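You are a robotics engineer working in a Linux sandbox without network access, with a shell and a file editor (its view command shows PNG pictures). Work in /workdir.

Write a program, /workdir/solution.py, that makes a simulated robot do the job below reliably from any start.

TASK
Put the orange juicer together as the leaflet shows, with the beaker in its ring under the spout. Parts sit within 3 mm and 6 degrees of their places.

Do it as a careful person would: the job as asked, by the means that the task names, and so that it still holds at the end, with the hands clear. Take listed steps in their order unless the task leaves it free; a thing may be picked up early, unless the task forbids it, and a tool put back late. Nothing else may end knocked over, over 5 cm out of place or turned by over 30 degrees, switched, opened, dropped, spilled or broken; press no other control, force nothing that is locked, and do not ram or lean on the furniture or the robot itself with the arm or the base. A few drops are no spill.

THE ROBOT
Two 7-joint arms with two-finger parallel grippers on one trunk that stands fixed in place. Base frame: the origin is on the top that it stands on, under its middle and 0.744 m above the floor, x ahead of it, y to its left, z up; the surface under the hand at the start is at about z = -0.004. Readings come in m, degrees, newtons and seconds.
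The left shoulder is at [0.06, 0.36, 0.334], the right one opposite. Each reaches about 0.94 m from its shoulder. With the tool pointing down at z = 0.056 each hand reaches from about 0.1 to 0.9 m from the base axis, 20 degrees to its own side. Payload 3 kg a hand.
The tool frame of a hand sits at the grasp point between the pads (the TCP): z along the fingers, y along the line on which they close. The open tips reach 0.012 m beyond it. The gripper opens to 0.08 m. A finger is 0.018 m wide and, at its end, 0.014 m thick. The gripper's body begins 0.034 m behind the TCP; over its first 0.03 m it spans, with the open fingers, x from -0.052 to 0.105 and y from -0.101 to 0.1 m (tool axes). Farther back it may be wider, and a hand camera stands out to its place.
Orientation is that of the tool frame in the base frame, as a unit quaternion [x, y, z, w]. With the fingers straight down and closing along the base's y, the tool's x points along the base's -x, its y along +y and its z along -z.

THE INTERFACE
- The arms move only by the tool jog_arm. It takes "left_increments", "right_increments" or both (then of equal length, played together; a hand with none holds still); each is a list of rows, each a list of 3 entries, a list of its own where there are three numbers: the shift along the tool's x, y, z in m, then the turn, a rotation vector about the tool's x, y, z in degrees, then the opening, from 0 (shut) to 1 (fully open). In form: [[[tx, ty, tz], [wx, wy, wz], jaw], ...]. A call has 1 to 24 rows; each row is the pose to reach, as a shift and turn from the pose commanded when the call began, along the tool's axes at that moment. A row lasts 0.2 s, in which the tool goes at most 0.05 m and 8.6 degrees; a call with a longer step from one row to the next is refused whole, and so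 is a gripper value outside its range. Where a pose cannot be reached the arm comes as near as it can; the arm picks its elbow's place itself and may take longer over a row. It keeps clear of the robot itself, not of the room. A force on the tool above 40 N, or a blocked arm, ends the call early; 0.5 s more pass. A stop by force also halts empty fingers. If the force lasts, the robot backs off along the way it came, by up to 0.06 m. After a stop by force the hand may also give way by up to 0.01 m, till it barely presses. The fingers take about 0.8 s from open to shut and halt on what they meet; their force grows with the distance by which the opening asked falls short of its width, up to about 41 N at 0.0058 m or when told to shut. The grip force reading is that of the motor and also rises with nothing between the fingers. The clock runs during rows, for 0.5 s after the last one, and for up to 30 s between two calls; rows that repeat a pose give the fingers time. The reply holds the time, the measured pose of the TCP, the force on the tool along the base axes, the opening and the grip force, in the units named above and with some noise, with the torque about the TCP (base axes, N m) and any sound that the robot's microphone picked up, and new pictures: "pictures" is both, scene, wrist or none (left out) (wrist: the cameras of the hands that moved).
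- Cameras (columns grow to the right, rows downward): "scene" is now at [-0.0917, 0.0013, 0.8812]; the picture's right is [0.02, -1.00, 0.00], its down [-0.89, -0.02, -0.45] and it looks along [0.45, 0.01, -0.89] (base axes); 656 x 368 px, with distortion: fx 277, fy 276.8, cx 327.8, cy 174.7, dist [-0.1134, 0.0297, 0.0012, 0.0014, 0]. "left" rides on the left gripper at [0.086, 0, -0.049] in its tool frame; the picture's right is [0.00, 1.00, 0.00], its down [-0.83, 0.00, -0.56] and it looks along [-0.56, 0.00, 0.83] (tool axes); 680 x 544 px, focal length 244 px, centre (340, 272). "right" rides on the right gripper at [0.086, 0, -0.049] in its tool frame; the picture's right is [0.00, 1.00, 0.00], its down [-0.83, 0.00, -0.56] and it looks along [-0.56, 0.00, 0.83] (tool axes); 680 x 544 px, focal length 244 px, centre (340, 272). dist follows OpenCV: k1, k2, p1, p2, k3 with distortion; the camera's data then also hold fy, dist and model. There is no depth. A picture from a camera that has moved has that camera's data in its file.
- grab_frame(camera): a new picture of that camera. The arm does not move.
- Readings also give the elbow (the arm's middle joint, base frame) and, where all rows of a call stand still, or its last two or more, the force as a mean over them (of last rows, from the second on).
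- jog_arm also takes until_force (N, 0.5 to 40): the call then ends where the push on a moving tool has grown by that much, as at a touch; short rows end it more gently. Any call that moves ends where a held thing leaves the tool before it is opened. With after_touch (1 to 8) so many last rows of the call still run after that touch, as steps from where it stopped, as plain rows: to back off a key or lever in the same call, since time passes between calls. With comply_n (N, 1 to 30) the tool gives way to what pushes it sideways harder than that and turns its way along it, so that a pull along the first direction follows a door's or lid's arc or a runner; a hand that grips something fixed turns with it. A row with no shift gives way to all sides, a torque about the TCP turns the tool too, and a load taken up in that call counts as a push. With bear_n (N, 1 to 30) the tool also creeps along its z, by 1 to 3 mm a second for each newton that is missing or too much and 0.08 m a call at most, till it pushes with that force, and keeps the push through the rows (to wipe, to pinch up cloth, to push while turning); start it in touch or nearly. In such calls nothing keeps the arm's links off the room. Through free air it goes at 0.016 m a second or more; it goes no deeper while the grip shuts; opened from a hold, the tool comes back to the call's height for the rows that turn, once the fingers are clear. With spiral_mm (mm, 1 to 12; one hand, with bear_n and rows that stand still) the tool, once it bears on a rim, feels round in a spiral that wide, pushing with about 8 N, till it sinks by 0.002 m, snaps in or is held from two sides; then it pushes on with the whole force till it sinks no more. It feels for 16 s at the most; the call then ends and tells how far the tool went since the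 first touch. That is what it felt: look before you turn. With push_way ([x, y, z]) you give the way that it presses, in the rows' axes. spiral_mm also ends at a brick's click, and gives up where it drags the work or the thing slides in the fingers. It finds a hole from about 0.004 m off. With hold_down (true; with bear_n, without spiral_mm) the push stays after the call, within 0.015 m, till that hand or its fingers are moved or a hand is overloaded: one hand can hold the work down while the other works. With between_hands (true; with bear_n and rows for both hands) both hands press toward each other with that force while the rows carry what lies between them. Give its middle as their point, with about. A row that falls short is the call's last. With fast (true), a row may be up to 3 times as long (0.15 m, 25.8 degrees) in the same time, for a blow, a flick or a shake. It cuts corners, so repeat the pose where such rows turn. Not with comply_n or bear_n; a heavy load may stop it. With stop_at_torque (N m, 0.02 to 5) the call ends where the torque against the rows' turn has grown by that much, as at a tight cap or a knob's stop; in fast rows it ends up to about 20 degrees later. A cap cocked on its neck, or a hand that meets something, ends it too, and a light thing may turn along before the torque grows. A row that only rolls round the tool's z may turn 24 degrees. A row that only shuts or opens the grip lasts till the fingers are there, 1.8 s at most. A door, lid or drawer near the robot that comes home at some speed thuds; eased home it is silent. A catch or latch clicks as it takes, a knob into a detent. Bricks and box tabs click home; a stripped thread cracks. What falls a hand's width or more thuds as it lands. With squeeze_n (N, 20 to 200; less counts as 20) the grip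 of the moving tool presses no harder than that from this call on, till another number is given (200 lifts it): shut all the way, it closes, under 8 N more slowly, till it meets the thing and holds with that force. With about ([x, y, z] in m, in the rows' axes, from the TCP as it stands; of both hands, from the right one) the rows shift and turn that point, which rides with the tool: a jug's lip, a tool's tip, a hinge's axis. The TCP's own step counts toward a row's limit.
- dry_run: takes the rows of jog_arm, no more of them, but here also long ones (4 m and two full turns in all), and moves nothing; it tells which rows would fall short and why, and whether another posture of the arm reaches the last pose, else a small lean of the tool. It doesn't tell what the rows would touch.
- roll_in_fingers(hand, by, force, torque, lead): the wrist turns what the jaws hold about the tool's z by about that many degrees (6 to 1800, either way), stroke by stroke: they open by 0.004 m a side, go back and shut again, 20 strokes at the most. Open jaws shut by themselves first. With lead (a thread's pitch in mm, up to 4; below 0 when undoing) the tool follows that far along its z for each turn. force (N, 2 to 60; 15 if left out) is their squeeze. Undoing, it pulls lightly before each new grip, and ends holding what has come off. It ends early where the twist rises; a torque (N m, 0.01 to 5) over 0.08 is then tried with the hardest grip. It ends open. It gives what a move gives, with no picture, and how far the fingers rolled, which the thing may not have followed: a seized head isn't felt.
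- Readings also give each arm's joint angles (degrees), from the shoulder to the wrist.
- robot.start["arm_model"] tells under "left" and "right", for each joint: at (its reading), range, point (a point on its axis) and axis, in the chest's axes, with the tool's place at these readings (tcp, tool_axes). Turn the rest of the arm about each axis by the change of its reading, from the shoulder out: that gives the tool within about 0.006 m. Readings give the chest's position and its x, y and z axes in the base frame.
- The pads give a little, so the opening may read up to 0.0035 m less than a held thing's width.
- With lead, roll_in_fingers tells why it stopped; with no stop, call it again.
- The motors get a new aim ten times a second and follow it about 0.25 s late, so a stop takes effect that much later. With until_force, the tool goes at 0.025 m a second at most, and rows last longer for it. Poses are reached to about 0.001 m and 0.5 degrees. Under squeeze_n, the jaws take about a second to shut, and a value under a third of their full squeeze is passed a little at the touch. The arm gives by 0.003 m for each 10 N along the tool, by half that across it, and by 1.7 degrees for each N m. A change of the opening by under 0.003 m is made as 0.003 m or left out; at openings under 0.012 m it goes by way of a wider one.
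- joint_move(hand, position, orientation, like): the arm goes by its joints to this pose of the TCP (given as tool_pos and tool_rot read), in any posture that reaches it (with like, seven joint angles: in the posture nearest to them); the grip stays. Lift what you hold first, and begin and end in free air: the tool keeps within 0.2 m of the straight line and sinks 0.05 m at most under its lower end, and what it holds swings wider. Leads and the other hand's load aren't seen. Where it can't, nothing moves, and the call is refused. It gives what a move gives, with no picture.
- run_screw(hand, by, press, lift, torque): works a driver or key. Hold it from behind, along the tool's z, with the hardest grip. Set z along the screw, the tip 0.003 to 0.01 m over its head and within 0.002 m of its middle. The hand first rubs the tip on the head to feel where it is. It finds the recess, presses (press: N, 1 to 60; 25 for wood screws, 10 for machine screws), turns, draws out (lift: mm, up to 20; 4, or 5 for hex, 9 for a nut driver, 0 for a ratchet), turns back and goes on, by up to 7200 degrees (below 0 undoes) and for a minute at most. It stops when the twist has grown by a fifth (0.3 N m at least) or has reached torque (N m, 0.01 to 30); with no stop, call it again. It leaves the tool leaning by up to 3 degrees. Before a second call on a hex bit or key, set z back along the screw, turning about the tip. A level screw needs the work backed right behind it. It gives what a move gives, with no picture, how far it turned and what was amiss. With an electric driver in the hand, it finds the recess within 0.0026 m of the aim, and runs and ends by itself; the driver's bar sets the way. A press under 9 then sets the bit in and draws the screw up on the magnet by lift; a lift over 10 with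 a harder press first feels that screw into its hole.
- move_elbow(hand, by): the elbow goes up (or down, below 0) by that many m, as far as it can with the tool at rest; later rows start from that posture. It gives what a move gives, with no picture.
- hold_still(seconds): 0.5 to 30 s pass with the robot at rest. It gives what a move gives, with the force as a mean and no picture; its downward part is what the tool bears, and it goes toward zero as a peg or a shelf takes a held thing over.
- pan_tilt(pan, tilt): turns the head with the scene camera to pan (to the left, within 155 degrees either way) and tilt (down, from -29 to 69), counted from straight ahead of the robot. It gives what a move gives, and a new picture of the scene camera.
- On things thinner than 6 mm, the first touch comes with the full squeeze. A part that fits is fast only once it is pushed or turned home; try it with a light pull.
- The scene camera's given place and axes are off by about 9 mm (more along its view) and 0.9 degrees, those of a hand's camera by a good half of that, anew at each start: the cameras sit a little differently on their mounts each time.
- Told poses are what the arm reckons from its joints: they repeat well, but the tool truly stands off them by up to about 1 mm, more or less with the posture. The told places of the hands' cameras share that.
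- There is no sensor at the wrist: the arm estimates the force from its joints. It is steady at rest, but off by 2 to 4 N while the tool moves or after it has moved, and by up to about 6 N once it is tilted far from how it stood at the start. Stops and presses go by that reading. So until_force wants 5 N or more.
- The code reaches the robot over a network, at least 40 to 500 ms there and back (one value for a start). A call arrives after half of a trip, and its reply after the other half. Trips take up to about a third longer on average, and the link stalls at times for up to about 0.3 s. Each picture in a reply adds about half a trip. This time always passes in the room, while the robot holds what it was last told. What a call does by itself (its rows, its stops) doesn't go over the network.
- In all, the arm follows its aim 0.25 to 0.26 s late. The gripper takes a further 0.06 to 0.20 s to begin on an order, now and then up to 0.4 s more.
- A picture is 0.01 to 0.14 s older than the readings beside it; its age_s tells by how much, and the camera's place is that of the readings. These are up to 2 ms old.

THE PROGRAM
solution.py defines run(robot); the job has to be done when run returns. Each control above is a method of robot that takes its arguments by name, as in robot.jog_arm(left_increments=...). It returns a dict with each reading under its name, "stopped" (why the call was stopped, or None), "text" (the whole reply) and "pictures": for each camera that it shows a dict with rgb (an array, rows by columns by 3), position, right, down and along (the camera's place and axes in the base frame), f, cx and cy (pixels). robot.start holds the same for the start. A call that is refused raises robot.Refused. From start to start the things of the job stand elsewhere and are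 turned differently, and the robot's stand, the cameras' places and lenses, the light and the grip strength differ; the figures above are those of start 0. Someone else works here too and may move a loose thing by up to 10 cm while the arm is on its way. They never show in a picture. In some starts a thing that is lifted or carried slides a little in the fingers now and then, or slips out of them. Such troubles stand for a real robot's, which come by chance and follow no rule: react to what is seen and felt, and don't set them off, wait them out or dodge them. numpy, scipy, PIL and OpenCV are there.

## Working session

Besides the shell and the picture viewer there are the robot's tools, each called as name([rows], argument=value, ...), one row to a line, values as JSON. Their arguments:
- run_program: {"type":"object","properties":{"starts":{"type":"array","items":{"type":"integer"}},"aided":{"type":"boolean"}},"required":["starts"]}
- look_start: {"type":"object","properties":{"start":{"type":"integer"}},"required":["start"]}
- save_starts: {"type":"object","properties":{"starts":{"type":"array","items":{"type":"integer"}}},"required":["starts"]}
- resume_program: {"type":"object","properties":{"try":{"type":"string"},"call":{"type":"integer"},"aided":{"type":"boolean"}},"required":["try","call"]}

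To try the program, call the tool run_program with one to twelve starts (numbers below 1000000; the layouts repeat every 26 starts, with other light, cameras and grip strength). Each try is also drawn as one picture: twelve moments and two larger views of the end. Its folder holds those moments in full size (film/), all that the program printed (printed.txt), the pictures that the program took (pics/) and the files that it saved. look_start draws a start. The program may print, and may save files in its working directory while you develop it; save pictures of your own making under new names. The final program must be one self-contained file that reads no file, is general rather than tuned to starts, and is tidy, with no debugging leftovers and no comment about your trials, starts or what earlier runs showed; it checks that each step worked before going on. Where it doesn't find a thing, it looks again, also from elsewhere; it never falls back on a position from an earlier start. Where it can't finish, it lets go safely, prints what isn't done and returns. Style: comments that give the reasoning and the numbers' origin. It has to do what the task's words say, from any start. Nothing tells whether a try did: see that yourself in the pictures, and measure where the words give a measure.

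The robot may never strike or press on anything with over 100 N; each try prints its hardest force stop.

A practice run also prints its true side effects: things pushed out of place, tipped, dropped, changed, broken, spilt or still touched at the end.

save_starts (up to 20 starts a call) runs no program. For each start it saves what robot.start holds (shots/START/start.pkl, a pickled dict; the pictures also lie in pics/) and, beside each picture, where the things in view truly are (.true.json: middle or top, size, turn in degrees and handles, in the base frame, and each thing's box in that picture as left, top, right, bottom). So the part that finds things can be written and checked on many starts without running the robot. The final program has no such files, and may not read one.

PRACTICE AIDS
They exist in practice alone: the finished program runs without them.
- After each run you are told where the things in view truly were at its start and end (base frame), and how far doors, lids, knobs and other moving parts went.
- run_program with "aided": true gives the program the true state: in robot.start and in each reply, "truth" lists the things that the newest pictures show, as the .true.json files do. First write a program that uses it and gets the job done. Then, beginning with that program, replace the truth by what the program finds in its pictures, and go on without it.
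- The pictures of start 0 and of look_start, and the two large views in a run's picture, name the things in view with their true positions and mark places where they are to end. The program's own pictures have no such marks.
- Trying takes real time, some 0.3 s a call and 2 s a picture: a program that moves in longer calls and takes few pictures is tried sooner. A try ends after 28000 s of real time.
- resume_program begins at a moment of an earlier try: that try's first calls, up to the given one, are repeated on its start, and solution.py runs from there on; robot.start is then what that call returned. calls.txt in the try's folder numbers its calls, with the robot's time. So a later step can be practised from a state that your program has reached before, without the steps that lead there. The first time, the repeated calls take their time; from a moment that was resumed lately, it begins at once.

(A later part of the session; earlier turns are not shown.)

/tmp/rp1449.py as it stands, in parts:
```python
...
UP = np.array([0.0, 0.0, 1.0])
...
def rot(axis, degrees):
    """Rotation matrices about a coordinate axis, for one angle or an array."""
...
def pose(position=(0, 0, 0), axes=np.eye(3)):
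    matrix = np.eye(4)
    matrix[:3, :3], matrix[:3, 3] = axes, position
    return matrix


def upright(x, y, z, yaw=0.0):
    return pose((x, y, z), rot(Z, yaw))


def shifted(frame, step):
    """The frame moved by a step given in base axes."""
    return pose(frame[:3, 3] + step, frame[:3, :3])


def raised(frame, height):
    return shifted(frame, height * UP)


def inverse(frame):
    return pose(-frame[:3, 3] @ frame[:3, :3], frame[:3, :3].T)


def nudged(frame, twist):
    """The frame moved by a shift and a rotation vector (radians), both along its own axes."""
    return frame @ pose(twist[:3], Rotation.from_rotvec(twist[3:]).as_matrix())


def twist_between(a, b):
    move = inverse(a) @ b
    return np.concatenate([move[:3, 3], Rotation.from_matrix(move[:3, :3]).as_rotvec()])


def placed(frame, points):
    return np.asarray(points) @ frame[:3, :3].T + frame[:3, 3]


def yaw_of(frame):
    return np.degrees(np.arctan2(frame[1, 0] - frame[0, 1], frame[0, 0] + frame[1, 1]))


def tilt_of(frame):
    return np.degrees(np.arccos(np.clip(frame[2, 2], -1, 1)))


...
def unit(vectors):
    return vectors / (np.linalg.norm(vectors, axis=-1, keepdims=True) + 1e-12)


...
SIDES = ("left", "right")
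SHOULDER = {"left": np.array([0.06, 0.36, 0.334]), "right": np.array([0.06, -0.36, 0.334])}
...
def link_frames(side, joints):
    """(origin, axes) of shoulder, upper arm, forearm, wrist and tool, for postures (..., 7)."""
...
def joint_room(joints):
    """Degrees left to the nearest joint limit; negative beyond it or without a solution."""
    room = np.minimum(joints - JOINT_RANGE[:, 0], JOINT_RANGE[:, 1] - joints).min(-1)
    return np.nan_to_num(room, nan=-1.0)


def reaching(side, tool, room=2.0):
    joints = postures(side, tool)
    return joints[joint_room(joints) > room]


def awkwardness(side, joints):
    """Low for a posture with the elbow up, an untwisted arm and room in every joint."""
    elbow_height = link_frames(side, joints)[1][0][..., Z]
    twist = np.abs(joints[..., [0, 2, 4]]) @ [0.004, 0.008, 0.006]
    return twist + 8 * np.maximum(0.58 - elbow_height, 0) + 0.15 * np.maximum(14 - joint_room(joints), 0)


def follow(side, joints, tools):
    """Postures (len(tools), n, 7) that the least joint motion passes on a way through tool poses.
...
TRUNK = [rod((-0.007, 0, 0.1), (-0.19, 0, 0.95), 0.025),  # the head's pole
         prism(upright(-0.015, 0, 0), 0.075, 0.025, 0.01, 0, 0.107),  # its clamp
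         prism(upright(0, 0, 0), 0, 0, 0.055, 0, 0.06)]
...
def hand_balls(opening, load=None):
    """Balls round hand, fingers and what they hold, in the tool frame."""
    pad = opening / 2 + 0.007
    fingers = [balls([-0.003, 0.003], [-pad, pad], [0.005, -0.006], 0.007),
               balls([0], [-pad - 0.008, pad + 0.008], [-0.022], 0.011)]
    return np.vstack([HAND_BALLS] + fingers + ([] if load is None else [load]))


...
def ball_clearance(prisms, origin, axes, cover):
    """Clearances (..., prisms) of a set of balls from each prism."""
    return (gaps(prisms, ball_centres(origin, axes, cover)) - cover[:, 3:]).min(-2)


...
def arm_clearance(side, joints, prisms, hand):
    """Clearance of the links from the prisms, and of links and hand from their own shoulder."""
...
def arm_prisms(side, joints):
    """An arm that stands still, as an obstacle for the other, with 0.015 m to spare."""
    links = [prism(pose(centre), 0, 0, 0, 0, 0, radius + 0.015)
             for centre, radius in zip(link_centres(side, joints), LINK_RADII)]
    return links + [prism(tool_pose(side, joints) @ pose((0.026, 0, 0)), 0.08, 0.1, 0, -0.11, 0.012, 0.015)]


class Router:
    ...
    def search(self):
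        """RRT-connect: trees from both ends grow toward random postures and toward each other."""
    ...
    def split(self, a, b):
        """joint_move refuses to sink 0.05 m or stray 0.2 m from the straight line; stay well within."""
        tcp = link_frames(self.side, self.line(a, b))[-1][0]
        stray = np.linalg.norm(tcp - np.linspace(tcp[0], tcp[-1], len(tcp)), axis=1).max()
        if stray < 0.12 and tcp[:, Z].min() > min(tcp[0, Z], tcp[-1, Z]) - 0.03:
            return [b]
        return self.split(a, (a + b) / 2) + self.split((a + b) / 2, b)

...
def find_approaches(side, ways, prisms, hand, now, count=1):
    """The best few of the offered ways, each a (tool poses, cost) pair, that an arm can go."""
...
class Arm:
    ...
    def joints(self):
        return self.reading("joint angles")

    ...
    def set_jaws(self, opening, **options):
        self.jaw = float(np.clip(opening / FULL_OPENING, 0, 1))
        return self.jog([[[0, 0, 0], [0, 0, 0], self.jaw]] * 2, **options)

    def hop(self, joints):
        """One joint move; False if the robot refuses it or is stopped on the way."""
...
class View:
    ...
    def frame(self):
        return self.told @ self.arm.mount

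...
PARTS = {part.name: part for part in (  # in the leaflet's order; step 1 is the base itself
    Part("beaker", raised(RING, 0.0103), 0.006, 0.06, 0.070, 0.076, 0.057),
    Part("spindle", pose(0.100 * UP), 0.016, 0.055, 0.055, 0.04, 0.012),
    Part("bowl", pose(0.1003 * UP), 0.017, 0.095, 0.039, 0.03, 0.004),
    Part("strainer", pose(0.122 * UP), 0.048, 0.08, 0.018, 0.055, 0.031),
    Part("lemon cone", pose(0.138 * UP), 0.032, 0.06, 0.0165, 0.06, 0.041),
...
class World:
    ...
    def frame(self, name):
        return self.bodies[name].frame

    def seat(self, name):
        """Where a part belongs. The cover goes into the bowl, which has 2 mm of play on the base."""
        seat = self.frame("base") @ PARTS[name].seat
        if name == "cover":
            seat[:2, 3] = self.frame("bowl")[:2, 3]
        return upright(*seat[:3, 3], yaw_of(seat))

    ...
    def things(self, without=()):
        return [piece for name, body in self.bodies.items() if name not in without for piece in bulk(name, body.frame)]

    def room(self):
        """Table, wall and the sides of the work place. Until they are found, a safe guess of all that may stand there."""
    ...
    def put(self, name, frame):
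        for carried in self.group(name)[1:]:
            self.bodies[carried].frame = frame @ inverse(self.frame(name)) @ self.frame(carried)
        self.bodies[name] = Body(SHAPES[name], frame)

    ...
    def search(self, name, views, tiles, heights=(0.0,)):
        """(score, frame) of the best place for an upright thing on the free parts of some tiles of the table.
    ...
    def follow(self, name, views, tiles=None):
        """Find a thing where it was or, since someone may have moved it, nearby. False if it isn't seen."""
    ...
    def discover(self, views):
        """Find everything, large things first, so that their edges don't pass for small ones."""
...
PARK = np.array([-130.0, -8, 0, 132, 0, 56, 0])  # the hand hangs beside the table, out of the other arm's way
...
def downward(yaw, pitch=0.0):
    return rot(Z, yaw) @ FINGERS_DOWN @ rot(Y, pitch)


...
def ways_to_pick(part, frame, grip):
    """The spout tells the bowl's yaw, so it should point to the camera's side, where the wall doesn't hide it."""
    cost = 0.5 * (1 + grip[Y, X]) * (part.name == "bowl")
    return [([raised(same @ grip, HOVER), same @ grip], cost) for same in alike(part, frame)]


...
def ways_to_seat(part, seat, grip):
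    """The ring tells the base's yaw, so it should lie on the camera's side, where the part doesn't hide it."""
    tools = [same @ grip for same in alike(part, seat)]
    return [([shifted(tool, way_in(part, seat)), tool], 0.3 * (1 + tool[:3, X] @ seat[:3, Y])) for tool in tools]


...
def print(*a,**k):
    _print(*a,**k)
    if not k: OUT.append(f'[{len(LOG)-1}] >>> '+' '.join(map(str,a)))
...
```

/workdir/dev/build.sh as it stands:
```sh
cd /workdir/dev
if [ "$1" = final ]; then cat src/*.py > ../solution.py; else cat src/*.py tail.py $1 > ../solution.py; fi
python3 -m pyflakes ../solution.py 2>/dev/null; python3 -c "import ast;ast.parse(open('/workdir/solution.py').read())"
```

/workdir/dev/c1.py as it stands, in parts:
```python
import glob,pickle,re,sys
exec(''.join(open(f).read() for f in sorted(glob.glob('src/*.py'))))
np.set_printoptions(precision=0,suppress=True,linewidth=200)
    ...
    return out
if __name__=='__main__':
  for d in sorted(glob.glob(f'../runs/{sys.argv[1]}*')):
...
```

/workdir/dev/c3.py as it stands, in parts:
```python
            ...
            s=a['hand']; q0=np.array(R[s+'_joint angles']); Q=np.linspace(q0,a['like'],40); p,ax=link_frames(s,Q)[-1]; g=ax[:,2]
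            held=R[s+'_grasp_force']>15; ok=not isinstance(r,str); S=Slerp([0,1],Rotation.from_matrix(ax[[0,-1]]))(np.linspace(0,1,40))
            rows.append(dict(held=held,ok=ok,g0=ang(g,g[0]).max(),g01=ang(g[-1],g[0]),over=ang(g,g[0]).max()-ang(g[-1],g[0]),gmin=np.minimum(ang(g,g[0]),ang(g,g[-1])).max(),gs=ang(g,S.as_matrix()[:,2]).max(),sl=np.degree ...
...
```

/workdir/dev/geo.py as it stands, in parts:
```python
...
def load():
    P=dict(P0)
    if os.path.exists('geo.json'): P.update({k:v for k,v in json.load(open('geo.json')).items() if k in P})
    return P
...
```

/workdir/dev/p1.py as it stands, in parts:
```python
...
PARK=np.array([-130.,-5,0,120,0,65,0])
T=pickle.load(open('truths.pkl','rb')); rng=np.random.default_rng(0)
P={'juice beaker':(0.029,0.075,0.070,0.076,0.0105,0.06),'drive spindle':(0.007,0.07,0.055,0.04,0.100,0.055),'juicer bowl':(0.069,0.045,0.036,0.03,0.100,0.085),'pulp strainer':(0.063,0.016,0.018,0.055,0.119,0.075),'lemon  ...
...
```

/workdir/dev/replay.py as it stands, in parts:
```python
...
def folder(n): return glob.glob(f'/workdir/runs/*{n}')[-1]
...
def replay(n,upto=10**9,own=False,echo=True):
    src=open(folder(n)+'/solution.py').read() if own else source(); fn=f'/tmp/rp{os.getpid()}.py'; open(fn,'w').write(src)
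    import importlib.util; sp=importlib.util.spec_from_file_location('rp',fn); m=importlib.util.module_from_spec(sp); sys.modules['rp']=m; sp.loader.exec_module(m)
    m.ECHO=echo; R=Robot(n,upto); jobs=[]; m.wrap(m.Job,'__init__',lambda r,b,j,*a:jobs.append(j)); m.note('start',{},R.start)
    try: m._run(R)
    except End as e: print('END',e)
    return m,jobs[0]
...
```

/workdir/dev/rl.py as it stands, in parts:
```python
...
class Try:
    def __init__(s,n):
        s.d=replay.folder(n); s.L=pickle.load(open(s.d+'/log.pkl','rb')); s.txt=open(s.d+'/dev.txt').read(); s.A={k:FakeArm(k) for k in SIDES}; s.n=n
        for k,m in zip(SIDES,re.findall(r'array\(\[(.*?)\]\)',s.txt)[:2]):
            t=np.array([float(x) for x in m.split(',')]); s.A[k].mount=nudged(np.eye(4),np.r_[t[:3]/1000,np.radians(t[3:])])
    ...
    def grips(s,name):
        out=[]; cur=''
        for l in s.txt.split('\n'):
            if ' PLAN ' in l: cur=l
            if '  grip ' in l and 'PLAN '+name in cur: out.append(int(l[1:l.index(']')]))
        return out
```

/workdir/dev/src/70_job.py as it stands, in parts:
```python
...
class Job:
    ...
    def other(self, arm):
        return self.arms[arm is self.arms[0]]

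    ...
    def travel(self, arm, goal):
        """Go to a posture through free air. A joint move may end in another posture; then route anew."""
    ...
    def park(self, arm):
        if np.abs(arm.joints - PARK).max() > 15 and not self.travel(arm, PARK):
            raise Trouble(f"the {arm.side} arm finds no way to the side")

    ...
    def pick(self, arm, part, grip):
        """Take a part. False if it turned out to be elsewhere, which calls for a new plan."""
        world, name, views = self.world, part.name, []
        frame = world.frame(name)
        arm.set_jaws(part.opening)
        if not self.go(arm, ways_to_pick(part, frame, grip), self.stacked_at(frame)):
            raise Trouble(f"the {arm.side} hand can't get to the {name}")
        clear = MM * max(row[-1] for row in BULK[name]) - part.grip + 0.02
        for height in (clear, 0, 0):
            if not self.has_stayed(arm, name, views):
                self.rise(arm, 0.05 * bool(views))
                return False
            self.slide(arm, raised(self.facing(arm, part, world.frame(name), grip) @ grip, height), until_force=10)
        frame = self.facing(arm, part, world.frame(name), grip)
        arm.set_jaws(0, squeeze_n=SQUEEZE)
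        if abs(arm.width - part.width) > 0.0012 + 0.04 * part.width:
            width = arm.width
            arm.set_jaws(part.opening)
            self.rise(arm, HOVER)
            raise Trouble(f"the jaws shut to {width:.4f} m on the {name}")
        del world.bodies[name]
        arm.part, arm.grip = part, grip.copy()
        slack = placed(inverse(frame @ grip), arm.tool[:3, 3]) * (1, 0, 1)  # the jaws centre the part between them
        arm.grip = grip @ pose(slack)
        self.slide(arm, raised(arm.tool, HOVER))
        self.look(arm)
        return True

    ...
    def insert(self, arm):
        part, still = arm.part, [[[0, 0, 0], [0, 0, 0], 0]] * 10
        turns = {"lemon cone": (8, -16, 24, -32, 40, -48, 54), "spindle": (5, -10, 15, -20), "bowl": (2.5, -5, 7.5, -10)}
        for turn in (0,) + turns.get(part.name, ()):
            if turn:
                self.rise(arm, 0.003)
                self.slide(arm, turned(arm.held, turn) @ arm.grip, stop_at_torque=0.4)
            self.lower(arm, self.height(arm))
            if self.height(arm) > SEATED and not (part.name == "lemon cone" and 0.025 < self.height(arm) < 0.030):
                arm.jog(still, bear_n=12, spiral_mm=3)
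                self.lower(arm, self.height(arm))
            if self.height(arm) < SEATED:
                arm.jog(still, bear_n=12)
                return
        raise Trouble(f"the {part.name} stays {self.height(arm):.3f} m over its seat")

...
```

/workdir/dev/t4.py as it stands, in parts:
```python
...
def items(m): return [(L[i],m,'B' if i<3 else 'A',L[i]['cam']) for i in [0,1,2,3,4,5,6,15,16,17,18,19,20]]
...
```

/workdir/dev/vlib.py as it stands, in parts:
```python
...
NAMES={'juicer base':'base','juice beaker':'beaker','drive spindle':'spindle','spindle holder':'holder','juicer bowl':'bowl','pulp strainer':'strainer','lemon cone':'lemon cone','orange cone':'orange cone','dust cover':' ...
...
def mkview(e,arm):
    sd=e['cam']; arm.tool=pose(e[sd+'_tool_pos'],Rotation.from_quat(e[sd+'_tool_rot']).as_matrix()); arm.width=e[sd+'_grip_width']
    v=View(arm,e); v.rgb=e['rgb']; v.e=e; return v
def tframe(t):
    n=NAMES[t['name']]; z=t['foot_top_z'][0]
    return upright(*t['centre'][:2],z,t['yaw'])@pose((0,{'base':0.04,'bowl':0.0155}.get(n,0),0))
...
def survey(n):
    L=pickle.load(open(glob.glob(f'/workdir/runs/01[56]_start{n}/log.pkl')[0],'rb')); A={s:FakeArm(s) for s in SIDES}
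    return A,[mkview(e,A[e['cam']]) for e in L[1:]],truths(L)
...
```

View /tmp/m.png

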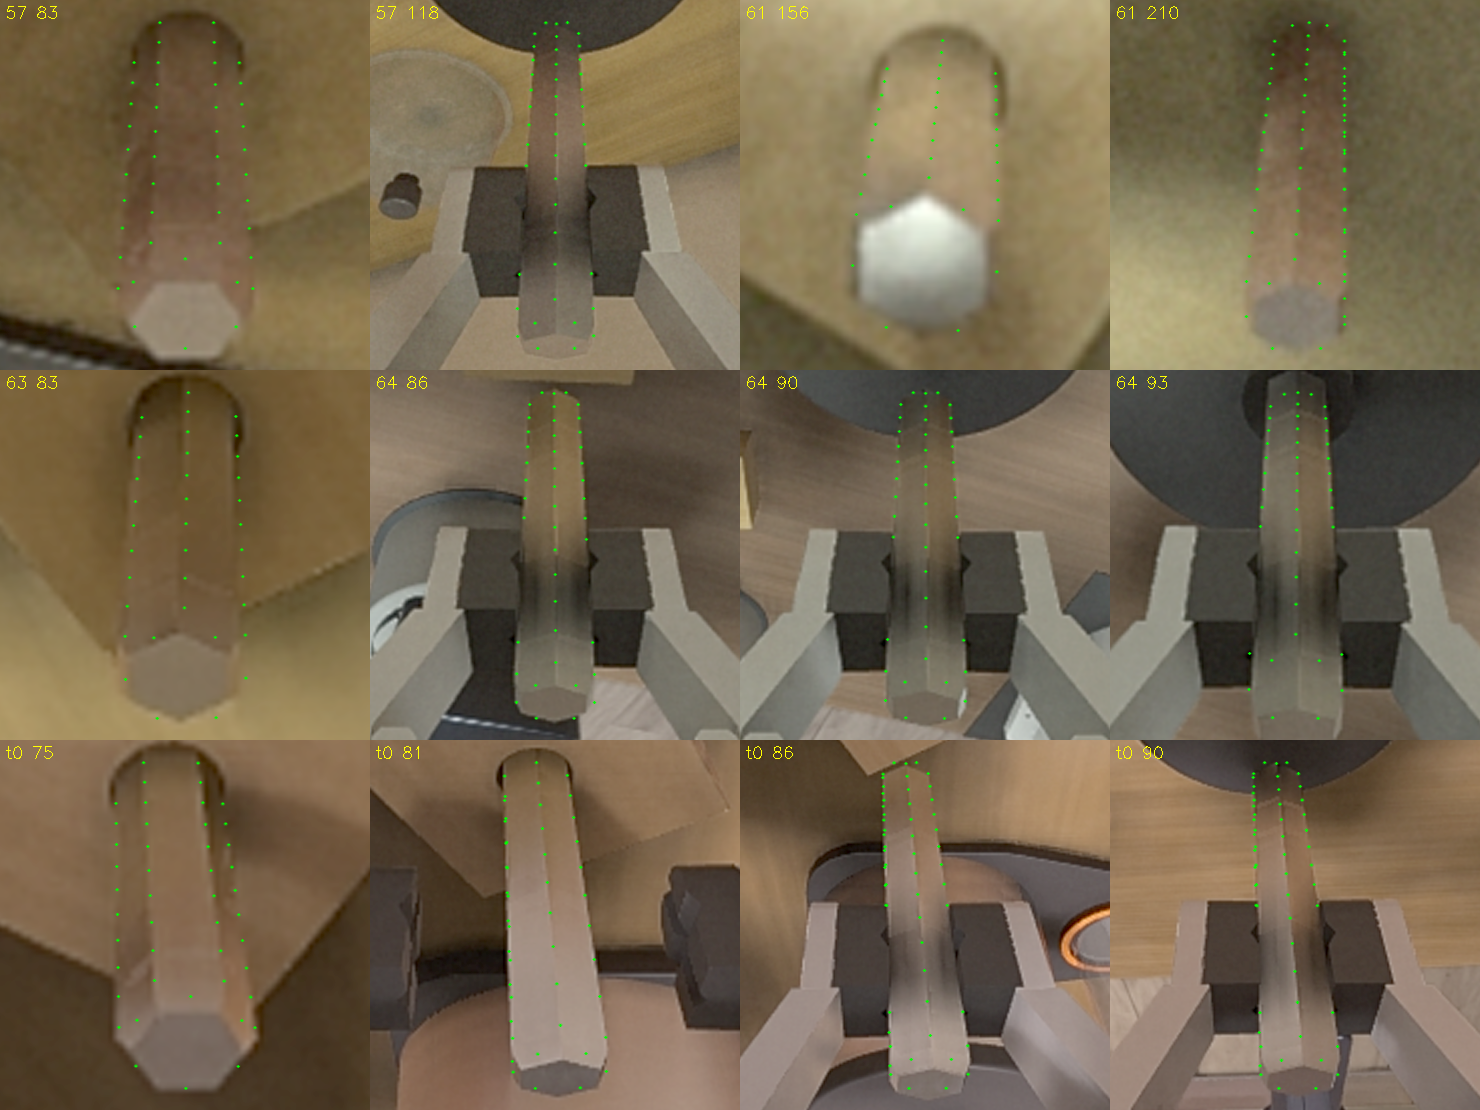

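```bash
cd /workdir/dev; cat > events.py <<'E'
# true slides in the hand, slips, and things moved by someone else
from vlib import *
for d in sorted(sum((glob.glob(f'/workdir/runs/{a}*') for a in sys.argv[1:]),[])):
    L=pickle.load(open(d+'/log.pkl','rb')); R={}; last={}; hold=None; n0=d.split('start')[1]
    for i,(c,a,r) in enumerate(L):
        if isinstance(r,str): continue
        R.update(r); T={NAMES[t['name']]:t for t in r.get('truth',[]) if t['name'] in NAMES}
        tools={s:pose(R[s+'_tool_pos'],Rotation.from_quat(R[s+'_tool_rot']).as_matrix()) for s in SIDES}
        s=[s for s in SIDES if R[s+'_grasp_force']>15 and R[s+'_grip_width']>0.002]
        if 'left the tool' in (r.get('stopped') or ''):
            print(n0,i,'SLIP',c,hold and hold[0],'after',hold and round(R['time']-hold[2]),'s; was at',hold and (placed(tools[hold[3]],hold[1])*1000).round(),'now',hold and hold[0] in T and (T[hold[0]]['centre'],T[hold[0]]['tilt']))
        if s and T:
            n=hold[0] if hold else min(T,key=lambda n:np.linalg.norm(T[n]['centre']-tools[s[0]][:3,3]))
            if n in T:
                p=placed(inverse(tools[s[0]]),T[n]['centre'])
                if hold and np.linalg.norm(p-hold[1])>0.002: print(n0,i,'SLIDE',n,c,[k for k in a if k in('spiral_mm','bear_n','until_force')],((p-hold[1])*1000).round(1),'tilt',T[n]['tilt'],round(180-tilt_of(tools[s[0]])),'w',R[s[0]+'_grip_width'])
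                hold=(n,p,hold[2] if hold else R['time'],s[0]); last.pop(n,None); T.pop(n)
        else: hold=None
        for n,t in T.items():
            if n in last and np.linalg.norm(np.subtract(t['centre'],last[n][0]['centre']))>0.004: print(n0,last[n][1],i,'MOVED',n,last[n][0]['centre'],last[n][0]['yaw'],t['centre'],t['yaw'],t['tilt'],'hand',[tools[s][:3,3] for s in SIDES if abs(tools[s][1,3])<0.6])
            last[n]=(t,i)
E
python3 events.py 018 019
```

```text
53 58 SLIP jog_arm beaker after 13 s; was at [607.  64.  59.] now ([0.603, 0.064, 0.04], 0)
54 53 SLIP joint_move beaker after 7 s; was at [205.  77.  99.] now ([0.195, 0.078, 0.033], 14)
58 47 48 MOVED beaker [0.535, 0.071, 0.035] 76.0 [0.497, 0.007, 0.035] 77.0 0 hand [array([0.54, 0.07, 0.09])]
61 37 38 MOVED beaker [0.438, 0.105, 0.03] -18.0 [0.414, 0.117, 0.03] -17.0 0 hand [array([0.44, 0.1 , 0.13])]
61 38 39 MOVED beaker [0.414, 0.117, 0.03] -17.0 [0.385, 0.131, 0.03] -17.0 0 hand [array([0.44, 0.1 , 0.13])]
61 39 40 MOVED beaker [0.385, 0.131, 0.03] -17.0 [0.373, 0.139, 0.03] -19.0 0 hand [array([0.44, 0.1 , 0.13])]
64 96 SLIDE spindle jog_arm ['bear_n', 'spiral_mm'] [-2.3  0.7 -1.3] tilt 6 12 w 0.0119
```

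```bash
cd /workdir/dev; grep -h -A10 "discover" ../runs/019*/dev.txt | grep err | python3 -c "
import sys,re
for l in sys.stdin:
    e=[abs(float(x)) for x in re.search(r'err \[(.*?)\]',l)[1].split()]
    if max(e)>2.5: print(l.strip()[:60])
"; cat > w1.py <<'E'
import replay,sys,pickle
from vlib import *
out={}
for n in range(53,65):
    if n%2!=int(sys.argv[1]): continue
    up=int(open(replay.folder(f'019_start{n}')+'/dev.txt').read().split('] discover')[0].split('[')[-1])
    m,j=replay.replay(f'019_start{n}',up,echo=False); out[n%26]=j.world.wall; print(n%26,j.world.wall[0,3].round(3),yaw_of(j.world.wall),j.world.frame('leaflet')[:2,3],flush=True)
for n in (41,45,47,49,51,26)[int(sys.argv[1])::2]:
    A,V,T=survey(n); W=World(); W.discover(V); out[n%26]=W.wall; print(n%26,W.wall[0,3].round(3),yaw_of(W.wall),W.frame('leaflet')[:2,3],flush=True)
pickle.dump(out,open(f'walls{sys.argv[1]}.pkl','wb'))
E
export OMP_NUM_THREADS=1; (python3 w1.py 0 & python3 w1.py 1; wait) | grep -v END | sort -n | cut -c1-60 | paste - -
```

```text
leaflet err [ 0.  -3.   0.2] yaw 0.0
bowl err [-31.7  -0.5   0.4] yaw 18.7
lemon cone err [-2.9  2.4 -0.1]
0 0.748 3.7499999999999996 [0.6 0.3]	1 0.757 -0.7500000000000001 [0.6 0.5]
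2 0.733 -1.5000000000000002 [0.6 0.4]	3 0.724 -0.7500000000000001 [0.6 0.4]
4 0.721 5.249999999999999 [0.6 0.3]	5 0.733 -2.2500000000000004 [0.6 0.3]
6 0.742 3.7499999999999996 [0.6 0.4]	7 0.727 0.7500000000000001 [0.6 0.4]
8 0.709 -6.000000000000001 [0.6 0.3]	9 0.703 3.0000000000000004 [0.6 0.4]
10 0.724 6.75 [0.6 0.2]	11 0.742 3.0000000000000004 [0.6 0.3]
12 0.718 -2.2500000000000004 [0.6 0.2]	15 0.709 -5.249999999999999 [0.6 0.3]
19 0.718 -3.7499999999999996 [0.6 0.5]	21 0.639 -6.000000000000001 [0.5 0.3]
23 0.712 -3.0000000000000004 [0.6 0.3]	25 0.742 -6.000000000000001 [0.6 0.4]
```

```bash
cd /workdir/dev; cat > p2.py <<'E'
import glob,pickle,time,sys
exec(''.join(open(f).read() for f in sorted(glob.glob('src/*.py'))))
from vlib import NAMES,tframe
T=pickle.load(open('truths.pkl','rb')); WALL={**pickle.load(open('walls0.pkl','rb')),**pickle.load(open('walls1.pkl','rb'))}
def world(L):
    W=World(); F={NAMES[n]:tframe(t) for n,t in T[L].items() if n in NAMES}; W.table=F['base'][2,3]; F['holder']=raised(F['spindle'],-0.005)
    if 'lemon cone' not in F: F['lemon cone']=upright(0.189,0.482,W.table) if L==9 else None
    for n,f in F.items():
        if f is not None: W.put(n,f)
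    W.wall=WALL.get(L,upright(F['leaflet'][0,3]+0.11,0,0)); return W
def padded(ps,g): return [(f,(*s[:4],s[4]+g)) for f,s in ps]
if __name__=='__main__':
  for L in range(int(sys.argv[1]),26,2):
    W=world(L); out=[]
    for n,part in PARTS.items():
        if n not in W.bodies: out.append(n+'?'); continue
        res=[]; seat=W.seat(n); pk={}; pt={}
        for s in SIDES:
            body=padded(TRUNK,0.021)+padded(arm_prisms([x for x in SIDES if x!=s][0],PARK),0.006)+W.room(); hand=hand_balls(part.opening)
            for pitch in (0,15,-15,30,-30,45,-45):
                for g in grips(part,pitch):
                    p=find_approaches(s,ways_to_pick(part,W.frame(n),g),body+W.things([n]),hand,PARK)
                    q=find_approaches(s,ways_to_seat(part,seat,g),body+W.things([n]+W.installed[1:]),hand,PARK)
                    fl=lambda a:'*' if abs(a.joints[4])>70 else ''
                    if p: pk[s[0]+str(pitch)+fl(p[0])]=1
                    if q: pt[s[0]+str(pitch)+fl(q[0])]=1
                    if p and q: res.append((round(p[0].cost+q[0].cost+abs(pitch)/15,1),f'{s[0]}{pitch}{fl(p[0])}/{fl(q[0])}'))
        res.sort(); res=list({k:c for c,k in res[::-1]}.items()); res.sort(key=lambda x:x[1])
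        if not res or res[0][1]>3.5 or '*' in res[0][0]: out.append(f"\n   {n} {W.frame(n)[:2,3].round(2)} "+(' '.join(f'{k}:{c}' for k,c in res[:5]) if res else f'NONE pick {list(pk)} put {list(pt)}'))
        W.put(n,seat); W.installed.append(n)
    if out: print(L,*out,flush=True)
E
export OMP_NUM_THREADS=1; time (python3 p2.py 0 > /tmp/a0 & python3 p2.py 1 >/tmp/a1; wait); cat /tmp/a0 /tmp/a1
```

```text
Traceback (most recent call last):
  File "/workdir/dev/p2.py", line 14, in <module>
    W=world(L); out=[]
  File "/workdir/dev/p2.py", line 9, in world
    if f is not None: W.put(n,f)
                      ~~~~~^^^^^
  File "<string>", line 1059, in put
  File "<string>", line 1031, in group
  File "<string>", line 1017, in frame
KeyError: 'holder'
Traceback (most recent call last):
  File "/workdir/dev/p2.py", line 14, in <module>
    W=world(L); out=[]
  File "/workdir/dev/p2.py", line 9, in world
    if f is not None: W.put(n,f)
                      ~~~~~^^^^^
  File "<string>", line 1059, in put
  File "<string>", line 1031, in group
  File "<string>", line 1017, in frame
KeyError: 'holder'

real	0m0.402s
user	0m0.696s
sys	0m0.057s
```

```bash
cd /workdir/dev; sed -i 's/for n,f in F.items():/for n,f in sorted(F.items(),key=lambda x:x[0]):/' p2.py; export OMP_NUM_THREADS=1; time (python3 p2.py 0 > /tmp/a0 & python3 p2.py 1 >/tmp/a1; wait); cat /tmp/a0 /tmp/a1
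```

```text
0 
   strainer [ 0.2  -0.24] l-15/:3.8 l0/:4.2 l15/:4.7 r-15*/:5.1 l30/:5.5 
   lemon cone [0.21 0.28] r-15/:5.0 l-15*/:5.5 r45/:7.6 l45/:8.5
2 
   bowl [0.25 0.41] l0*/:3.1 r0/:3.3 r15/:4.0 r-15/:4.3 l-15*/:5.1
4 
   strainer [ 0.28 -0.35] r0*/:3.2 l0/:3.5 l-15/:4.4 r-15*/:4.5 r15*/:4.6 
   lemon cone [0.09 0.21] r45*/:8.6 l45/:10.2
6 
   bowl [0.28 0.45] l0*/:3.2 l-15*/:3.5 r0/:4.3 r-15/:4.8 l15*/:4.9 
   strainer [ 0.17 -0.18] l-15/:3.6 r0*/:4.1 l15/:4.1 l0/:4.1 r-15*/:5.0 
   lemon cone [0.22 0.29] r-15/:4.3 r15/:5.7 l-15*/:5.8 r30/:6.1 l15*/:6.1
8 
   beaker [ 0.19 -0.04] NONE pick ['l0', 'l15', 'l-15', 'l30', 'l-30', 'l45', 'l-45', 'r0', 'r15', 'r-15', 'r30', 'r-30', 'r45', 'r-45'] put [] 
   bowl [0.3  0.38] l0*/:2.4 r0/:2.4 l15*/:3.5 r15/:3.6 r-15/:3.7 
   strainer [ 0.06 -0.19] l-15/:4.2 r-15*/:5.5 l45*/:11.2 l30*/:12.0
10 
   strainer [ 0.26 -0.36] l0/:3.6 r0*/:4.3 l15/:4.5 l-15/:4.6 r-15*/:4.8 
   lemon cone [0.02 0.17] NONE pick [] put ['l0', 'l15', 'l-15', 'l30', 'l-30', 'l45', 'l-45', 'r0', 'r15', 'r-15', 'r30', 'r-30', 'r45', 'r-45']
12 
   strainer [ 0.25 -0.45] r0*/:4.0 r-15*/:5.0 r45/:5.2 r15*/:5.2 l30/:6.9 
   lemon cone [0.13 0.2 ] r-15/:3.8 l-15*/:5.1 r30/:5.7 r45/:6.2 r15/:6.4
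14 
   bowl [0.32 0.51] l0*/:2.4 l15/:2.8 l30/:3.4 l0/:3.7 l-15*/:3.7 
   strainer [ 0.25 -0.3 ] l-15/:4.3 r0*/:4.5 l15/:4.5 l0/:4.6 r15*/:5.2 
   lemon cone [0.15 0.22] r-15/:4.5 l-15*/:5.7 r30/:6.9 r45*/:7.9 l45/:8.3
16 
   bowl [0.28 0.34] l0*/:2.7 r0/:2.8 l-15*/:3.5 r15/:3.7 r-15/:4.2
18 
   strainer [ 0.19 -0.14] r0*/:3.0 r-15*/:4.2 r15*/:4.3 l30/:5.0 r30/:5.3
20 
   bowl [0.34 0.44] l0*/:2.9 r0/:3.5 l-30/:3.6 l-15/:3.7 l15/:3.9 
   strainer [ 0.15 -0.19] l-15/:3.9 l15/:4.4 r0*/:5.1 r-15*/:5.1 l30/:5.3 
   lemon cone [0.17 0.23] r-15/:8.6 l-15*/:10.0
22 
   beaker [0.08 0.07] r30/:5.6 r-30/:6.2 r45/:6.6 l30*/:6.9 l-30*/:7.0 
   bowl [0.24 0.43] l0*/:2.6 l-15*/:3.7 l15*/:3.9 r0/:4.7 l45/:5.2
24 
   lemon cone [0.14 0.25] NONE pick [] put ['l0', 'l15', 'l-15', 'l30', 'l-30', 'l45', 'l-45', 'r0', 'r15', 'r-15', 'r30', 'r-30', 'r45', 'r-45']
1 
   bowl [0.29 0.42] l0*/:2.7 l-15*/:3.3 r0/:3.6 r15/:4.2 l30/:4.3
3 
   spindle [0.16 0.24] NONE pick [] put ['l0', 'l15', 'l-15', 'l30', 'l-30', 'l45', 'l-45', 'r0', 'r15', 'r-15', 'r30', 'r-30', 'r45', 'r-45'] 
   strainer [ 0.18 -0.23] l-15/:4.2 l0/:4.6 l15/:4.7 l30/:5.1 r-15*/:5.2 
   lemon cone [0.29 0.32] l0*/:3.0 r0/:3.3 l-15*/:4.4 r15/:4.5 l15*/:4.6
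5 
   orange cone [ 0.21 -0.28] l-15/:3.8 r-15*/:4.8 l-30/:5.2 l30/:5.9 l45/:6.5
7 
   bowl [0.25 0.47] l0*/:2.4 l-15*/:3.5 l15*/:4.0 l45/:4.3 l30/:5.0 
   strainer [ 0.3 -0.3] r0*/:2.7 l0/:3.0 l-15/:3.9 l15/:4.0 r15*/:4.2 
   lemon cone [0.12 0.08] r45/:9.0 l45*/:11.1
9 
   beaker [0.44 0.1 ] r0/:4.1 r30/*:7.4 l0/*:7.7 
   spindle [0.22 0.34] NONE pick [] put ['l15*', 'l-15*', 'l30', 'l-30', 'l45', 'l-45', 'r0', 'r15', 'r-15', 'r30', 'r-30', 'r45', 'r-45'] 
   bowl [0.34 0.41] l30/:3.7 l45/:4.3 l-30/:5.0 r0/:5.0 r15/:5.4 
   strainer [ 0.15 -0.2 ] r-15*/:5.1 r15*/:5.8 r0*/:5.9 l45/:6.0 l30/:6.0 
   lemon cone [0.19 0.48] l45/:6.5 l-15*/*:7.9 l15*/*:8.9 l30*/:12.9
11 
   strainer [ 0.26 -0.4 ] r0*/:4.3 l0/:4.5 r15*/:4.9 l15/:4.9 l-15/:5.0 
   orange cone [0.57 0.01] l-15/:3.9 r-15/:4.0 r15/:4.8 r30/:5.3 r-30/:5.4
13 
   strainer [ 0.23 -0.3 ] l-15/:4.0 r-15*/:4.7 l15/:5.5 r15*/:5.6 l30/:6.3 
   orange cone [ 0.12 -0.06] l-30/:4.6 r-30/:5.8
15 
   beaker [ 0.1  -0.07] l-30/:3.8 l30/:4.5 l45/:5.2 l-45/:5.6 r-30*/:6.0 
   bowl [0.32 0.42] l0*/:2.6 r0/:3.2 r-15/:3.8 l-15*/:4.3 l-15/:4.8 
   strainer [ 0.14 -0.22] l-15/:5.4 r-15*/:6.5 l45/:7.8 r45/:10.1
17 
   lemon cone [0.18 0.25] r-15/:5.5 l-15*/:6.5
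19 
   bowl [0.29 0.45] l0*/:2.9 l-30/:4.2 r0/:4.2 r-15/:4.6 l-15/:5.0 
   strainer [ 0.05 -0.15] r0*/:5.2 l-15/:5.7 l0/:6.1 l15/:6.9 
   orange cone [0.2  0.28] r-15/:5.2 l-15*/:7.1
21 
   bowl [0.28 0.38] l0*/:3.5 l-15*/:3.9 r0/:4.0 r15/:4.5 r-15/:4.9 
   strainer [ 0.09 -0.19] l-15/:4.9 r-15*/:5.5 l30/:6.4 l45*/:7.5 r45/:8.9
23 
   beaker [ 0.35 -0.25] r30/:3.6 l0/:3.6 r-15*/:3.7 r15*/:4.0 r-30/:4.2 
   strainer [ 0.27 -0.39] r0*/:3.4 l0/:4.2 r-15*/:4.7 r15*/:4.9 l15/:5.0 
   lemon cone [0.07 0.18] r0/:4.9 l-15*/:5.9 r15/:6.1 r-15/:6.1 l0*/:6.4
25 
   bowl [0.32 0.45] r0/:3.6 l0*/:4.3 r-15/:4.3 r15/:4.6 l-15*/:4.8 
   strainer [ 0.3 -0.3] r0*/:2.8 r15*/:4.4 r-15*/:4.4 r30/:5.2 l30/:5.6 
   lemon cone [0.15 0.25] NONE pick [] put ['l15*', 'l-15', 'l30', 'l-30', 'l45', 'l-45', 'r0', 'r15', 'r-15', 'r30', 'r-30', 'r45', 'r-45']
real	2m28.434s
user	4m42.902s
sys	0m6.731s
```

```bash
cd /workdir/dev; cat > e2.py <<'E'
import re
def run(robot):
    j=Job(robot); rng=np.random.default_rng(int(abs(robot.start['left_tool_pos'][0])*1e4)); D=[]
    for arm in j.arms: arm.hop(np.array([arm.joints[0], -28, 0, 146, 0, 62, arm.joints[6]]))
    for arm in j.arms:
        o=j.other(arm); j.park(o); s=arm.side; body=TRUNK+[(f,(*z[:4],z[4]-0.015)) for f,z in arm_prisms(o.side,o.joints)]
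        def clr(Q):
            h=hand_balls(arm.width); return np.minimum(arm_clearance(s,Q,body,h),ball_clearance(body,*link_frames(s,Q)[-1],h).min(-1))
        for flip in (0,1):
          n=0
          for _ in range(400):
            if n>=(9,7)[flip]: break
            c=SHOULDER[s][:2] if flip or rng.uniform()<0.2 else SHOULDER[o.side][:2] if rng.uniform()<0.65 else np.zeros(2)
            a=rng.uniform(-70,70) if not c.any() else -np.sign(c[1])*rng.uniform(-30,85); p=np.r_[c,0]+rot(Z,a)[:,0]*rng.uniform(0.18,0.32)
            Q=reaching(s,pose(p+0.25*UP,downward(rng.uniform(0,360),rng.uniform(-40,40))),8); Q=Q[(np.abs(Q[:,4])>70)==flip]
            if len(Q): Q=Q[clr(Q)>0.045]
            if not len(Q): continue
            q=Q[awkwardness(s,Q).argmin()]
            if awkwardness(s,q)>3.5 or not j.travel(arm,q): continue
            n+=1; arm.set_jaws(rng.choice([0.04,0.06,0.076])); q=arm.joints; T0=arm.tool; k=0
            for _ in range(150):
                if k>=12: break
                R=rot(Z,rng.uniform(-70,70)+np.degrees(np.arctan2(T0[1,1],T0[0,1]))-90)@downward(0,rng.uniform(-35,35)); T1=pose(np.r_[T0[:2,3]+rng.uniform(-.07,.07,2),rng.uniform(0.01,0.14)],R)
                tw=twist_between(T0,T1); Q=follow(s,q[None],[nudged(T0,tw*f) for f in np.linspace(0.1,1,10)])[:,0]
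                if np.isnan(Q).any() or joint_room(Q).min()<3 or clr(Q).min()<0.036: continue
                d=unit(np.r_[c-T1[:2,3]+rng.normal(size=2)*0.04,0]); way=[shifted(T1,d*x) for x in np.arange(0,0.2,0.01)]; Q2=follow(s,Q[-1:],way)[:,0]; g=clr(np.nan_to_num(Q2)); e=np.argmax(g<0.0)
                if e==0 or not joint_room(Q2[:max(e-1,1)]).min()>1.5: continue
                row=lambda T:[twist_between(T0,T)[:3].tolist(),np.degrees(twist_between(T0,T)[3:]).tolist(),arm.jaw]
                r=robot.dry_run(**{s+'_increments':[row(T1),row(way[e])]}); k+=1
                D.append(dict(side=s,q0=q,oq=o.joints,w=arm.width,T0=T0,T1=T1,T2=way[e],q1=Q[-1],text=r['text']))
    pickle.dump(D,open('probe.pkl','wb')); print(len(D),D[-1]['text'],time.process_time())
E
sh build.sh e2.py
```

```text
(no output)
```

run_program(starts=[0,1,13,22], aided=true)

```text
start 0: the program ran to its end; ended at 262 s after 358 calls; force stops 0; side effects: none; picture: runs/021_start0/film.png
truly, at the start (base frame, m): juicer base middle [0.372, 0.024, 0.054], turned 88.0 degrees; juice beaker middle [0.39, -0.131, 0.034], turned 159.0 degrees; drive spindle middle [0.316, 0.195, 0.036], turned -61.0 degrees; juicer bowl middle [0.376, 0.386, 0.019], turned -148.0 degrees; pulp strainer middle [0.195, -0.236, 0.004], turned -36.0 degrees; lemon cone middle [0.207, 0.285, 0.018], turned 84.0 degrees; orange cone middle [0.167, 0.168, 0.023], turned -88.0 degrees; dust cover middle [0.472, -0.28, 0.04], turned -16.0 degrees; leaflet middle [0.613, 0.338, 0.129], turned -88.0 degrees; spindle holder middle [0.316, 0.195, 0.008], turned -61.0 degrees
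truly, at the end (base frame, m): juicer base middle [0.372, 0.024, 0.054], turned 88.0 degrees; juice beaker middle [0.39, -0.131, 0.034], turned 159.0 degrees; drive spindle middle [0.316, 0.195, 0.036], turned -61.0 degrees; juicer bowl middle [0.376, 0.386, 0.019], turned -148.0 degrees; pulp strainer middle [0.195, -0.236, 0.004], turned -36.0 degrees; lemon cone middle [0.207, 0.285, 0.018], turned 84.0 degrees; orange cone middle [0.167, 0.168, 0.023], turned -88.0 degrees; dust cover middle [0.472, -0.28, 0.04], turned -16.0 degrees
266 every row is in reach 26.928245167

start 1: the program ran to its end; ended at 288 s after 404 calls; force stops 0; side effects: none; picture: runs/021_start1/film.png
truly, at the start (base frame, m): juicer base middle [0.534, 0.061, 0.051], turned 92.0 degrees; juice beaker middle [0.295, 0.071, 0.03], turned -64.0 degrees; drive spindle middle [0.304, 0.188, 0.033], turned -56.0 degrees; juicer bowl middle [0.278, 0.435, 0.015], turned -137.0 degrees; pulp strainer middle [0.119, -0.165, 0.001], turned -168.0 degrees; lemon cone middle [0.441, 0.188, 0.014], turned -11.0 degrees; orange cone middle [0.321, -0.158, 0.02], turned -26.0 degrees; dust cover middle [0.546, -0.199, 0.037], turned -172.0 degrees; spindle holder middle [0.304, 0.188, 0.005], turned -56.0 degrees; leaflet middle [0.578, 0.475, 0.126], turned -92.0 degrees
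truly, at the end (base frame, m): juicer base middle [0.534, 0.061, 0.051], turned 92.0 degrees; juice beaker middle [0.295, 0.071, 0.03], turned -64.0 degrees; drive spindle middle [0.304, 0.188, 0.033], turned -56.0 degrees; juicer bowl middle [0.278, 0.435, 0.015], turned -137.0 degrees; pulp strainer middle [0.119, -0.165, 0.001], turned -168.0 degrees; lemon cone middle [0.441, 0.188, 0.014], turned -11.0 degrees; orange cone middle [0.321, -0.158, 0.02], turned -26.0 degrees; dust cover middle [0.546, -0.199, 0.037], turned -172.0 degrees; cooling block middle [0.248, -0.678, 0.003], turned -91.0 degrees
302 every row is in reach 26.176059333

start 13: the program ran to its end; ended at 258 s after 397 calls; force stops 0; side effects: none; picture: runs/021_start13/film.png
truly, at the start (base frame, m): juicer base middle [0.509, -0.035, 0.052], turned -101.0 degrees; juice beaker middle [0.296, -0.017, 0.032], turned -109.0 degrees; drive spindle middle [0.246, 0.141, 0.034], turned -125.0 degrees; juicer bowl middle [0.265, 0.323, 0.017], turned -111.0 degrees; pulp strainer middle [0.229, -0.305, 0.002], turned -162.0 degrees; lemon cone middle [0.386, 0.139, 0.016], turned -20.0 degrees; orange cone middle [0.118, -0.058, 0.021], turned -60.0 degrees; dust cover middle [0.593, -0.247, 0.038], turned 140.0 degrees; leaflet middle [0.564, 0.322, 0.127], turned -90.0 degrees
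truly, at the end (base frame, m): juicer base middle [0.509, -0.035, 0.052], turned -101.0 degrees; juice beaker middle [0.296, -0.017, 0.032], turned -109.0 degrees; drive spindle middle [0.246, 0.141, 0.034], turned -125.0 degrees; juicer bowl middle [0.265, 0.323, 0.017], turned -111.0 degrees; pulp strainer middle [0.229, -0.305, 0.002], turned -162.0 degrees; lemon cone middle [0.386, 0.139, 0.016], turned -20.0 degrees; orange cone middle [0.118, -0.058, 0.021], turned -60.0 degrees; dust cover middle [0.593, -0.247, 0.038], turned 140.0 degrees; spindle holder middle [0.246, 0.141, 0.006], turned -125.0 degrees
297 right hand would fall short: row 2 (row 2: the arm would meet the robot's body; short by 0.032 m and 0.0 degrees; no clear posture reaches the last pose from here; it does with the tool turned by [-15.0, 0.0, 0.0] degrees about the base axes) 23.406905782

start 22: the program ran to its end; ended at 270 s after 383 calls; force stops 0; side effects: none; picture: runs/021_start22/film.png
truly, at the start (base frame, m): juicer base middle [0.309, 0.003, 0.057], turned -92.0 degrees; juice beaker middle [0.083, 0.073, 0.036], turned -4.0 degrees; drive spindle middle [0.215, 0.16, 0.039], turned -113.0 degrees; juicer bowl middle [0.24, 0.41, 0.021], turned 9.0 degrees; pulp strainer middle [0.26, -0.313, 0.007], turned 5.0 degrees; lemon cone middle [0.371, 0.18, 0.02], turned -54.0 degrees; orange cone middle [0.19, -0.171, 0.026], turned -49.0 degrees; dust cover middle [0.573, -0.276, 0.043], turned -132.0 degrees; leaflet middle [0.58, 0.305, 0.131], turned -86.0 degrees
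truly, at the end (base frame, m): juicer base middle [0.309, 0.003, 0.057], turned -92.0 degrees; juice beaker middle [0.083, 0.073, 0.036], turned -4.0 degrees; drive spindle middle [0.215, 0.16, 0.039], turned -113.0 degrees; juicer bowl middle [0.24, 0.41, 0.021], turned 9.0 degrees; pulp strainer middle [0.26, -0.313, 0.007], turned 5.0 degrees; lemon cone middle [0.371, 0.18, 0.02], turned -54.0 degrees; orange cone middle [0.19, -0.171, 0.026], turned -49.0 degrees; dust cover middle [0.573, -0.276, 0.043], turned -132.0 degrees
291 right hand would fall short: row 2 (row 2: joint 5 at its end (1 is at the shoulder); short by 0.038 m and 0.0 degrees; no clear posture reaches the last pose from here; it does with the tool turned by [-3.0, 15.0, -1.0] degrees about the base axes) 19.190402415
```

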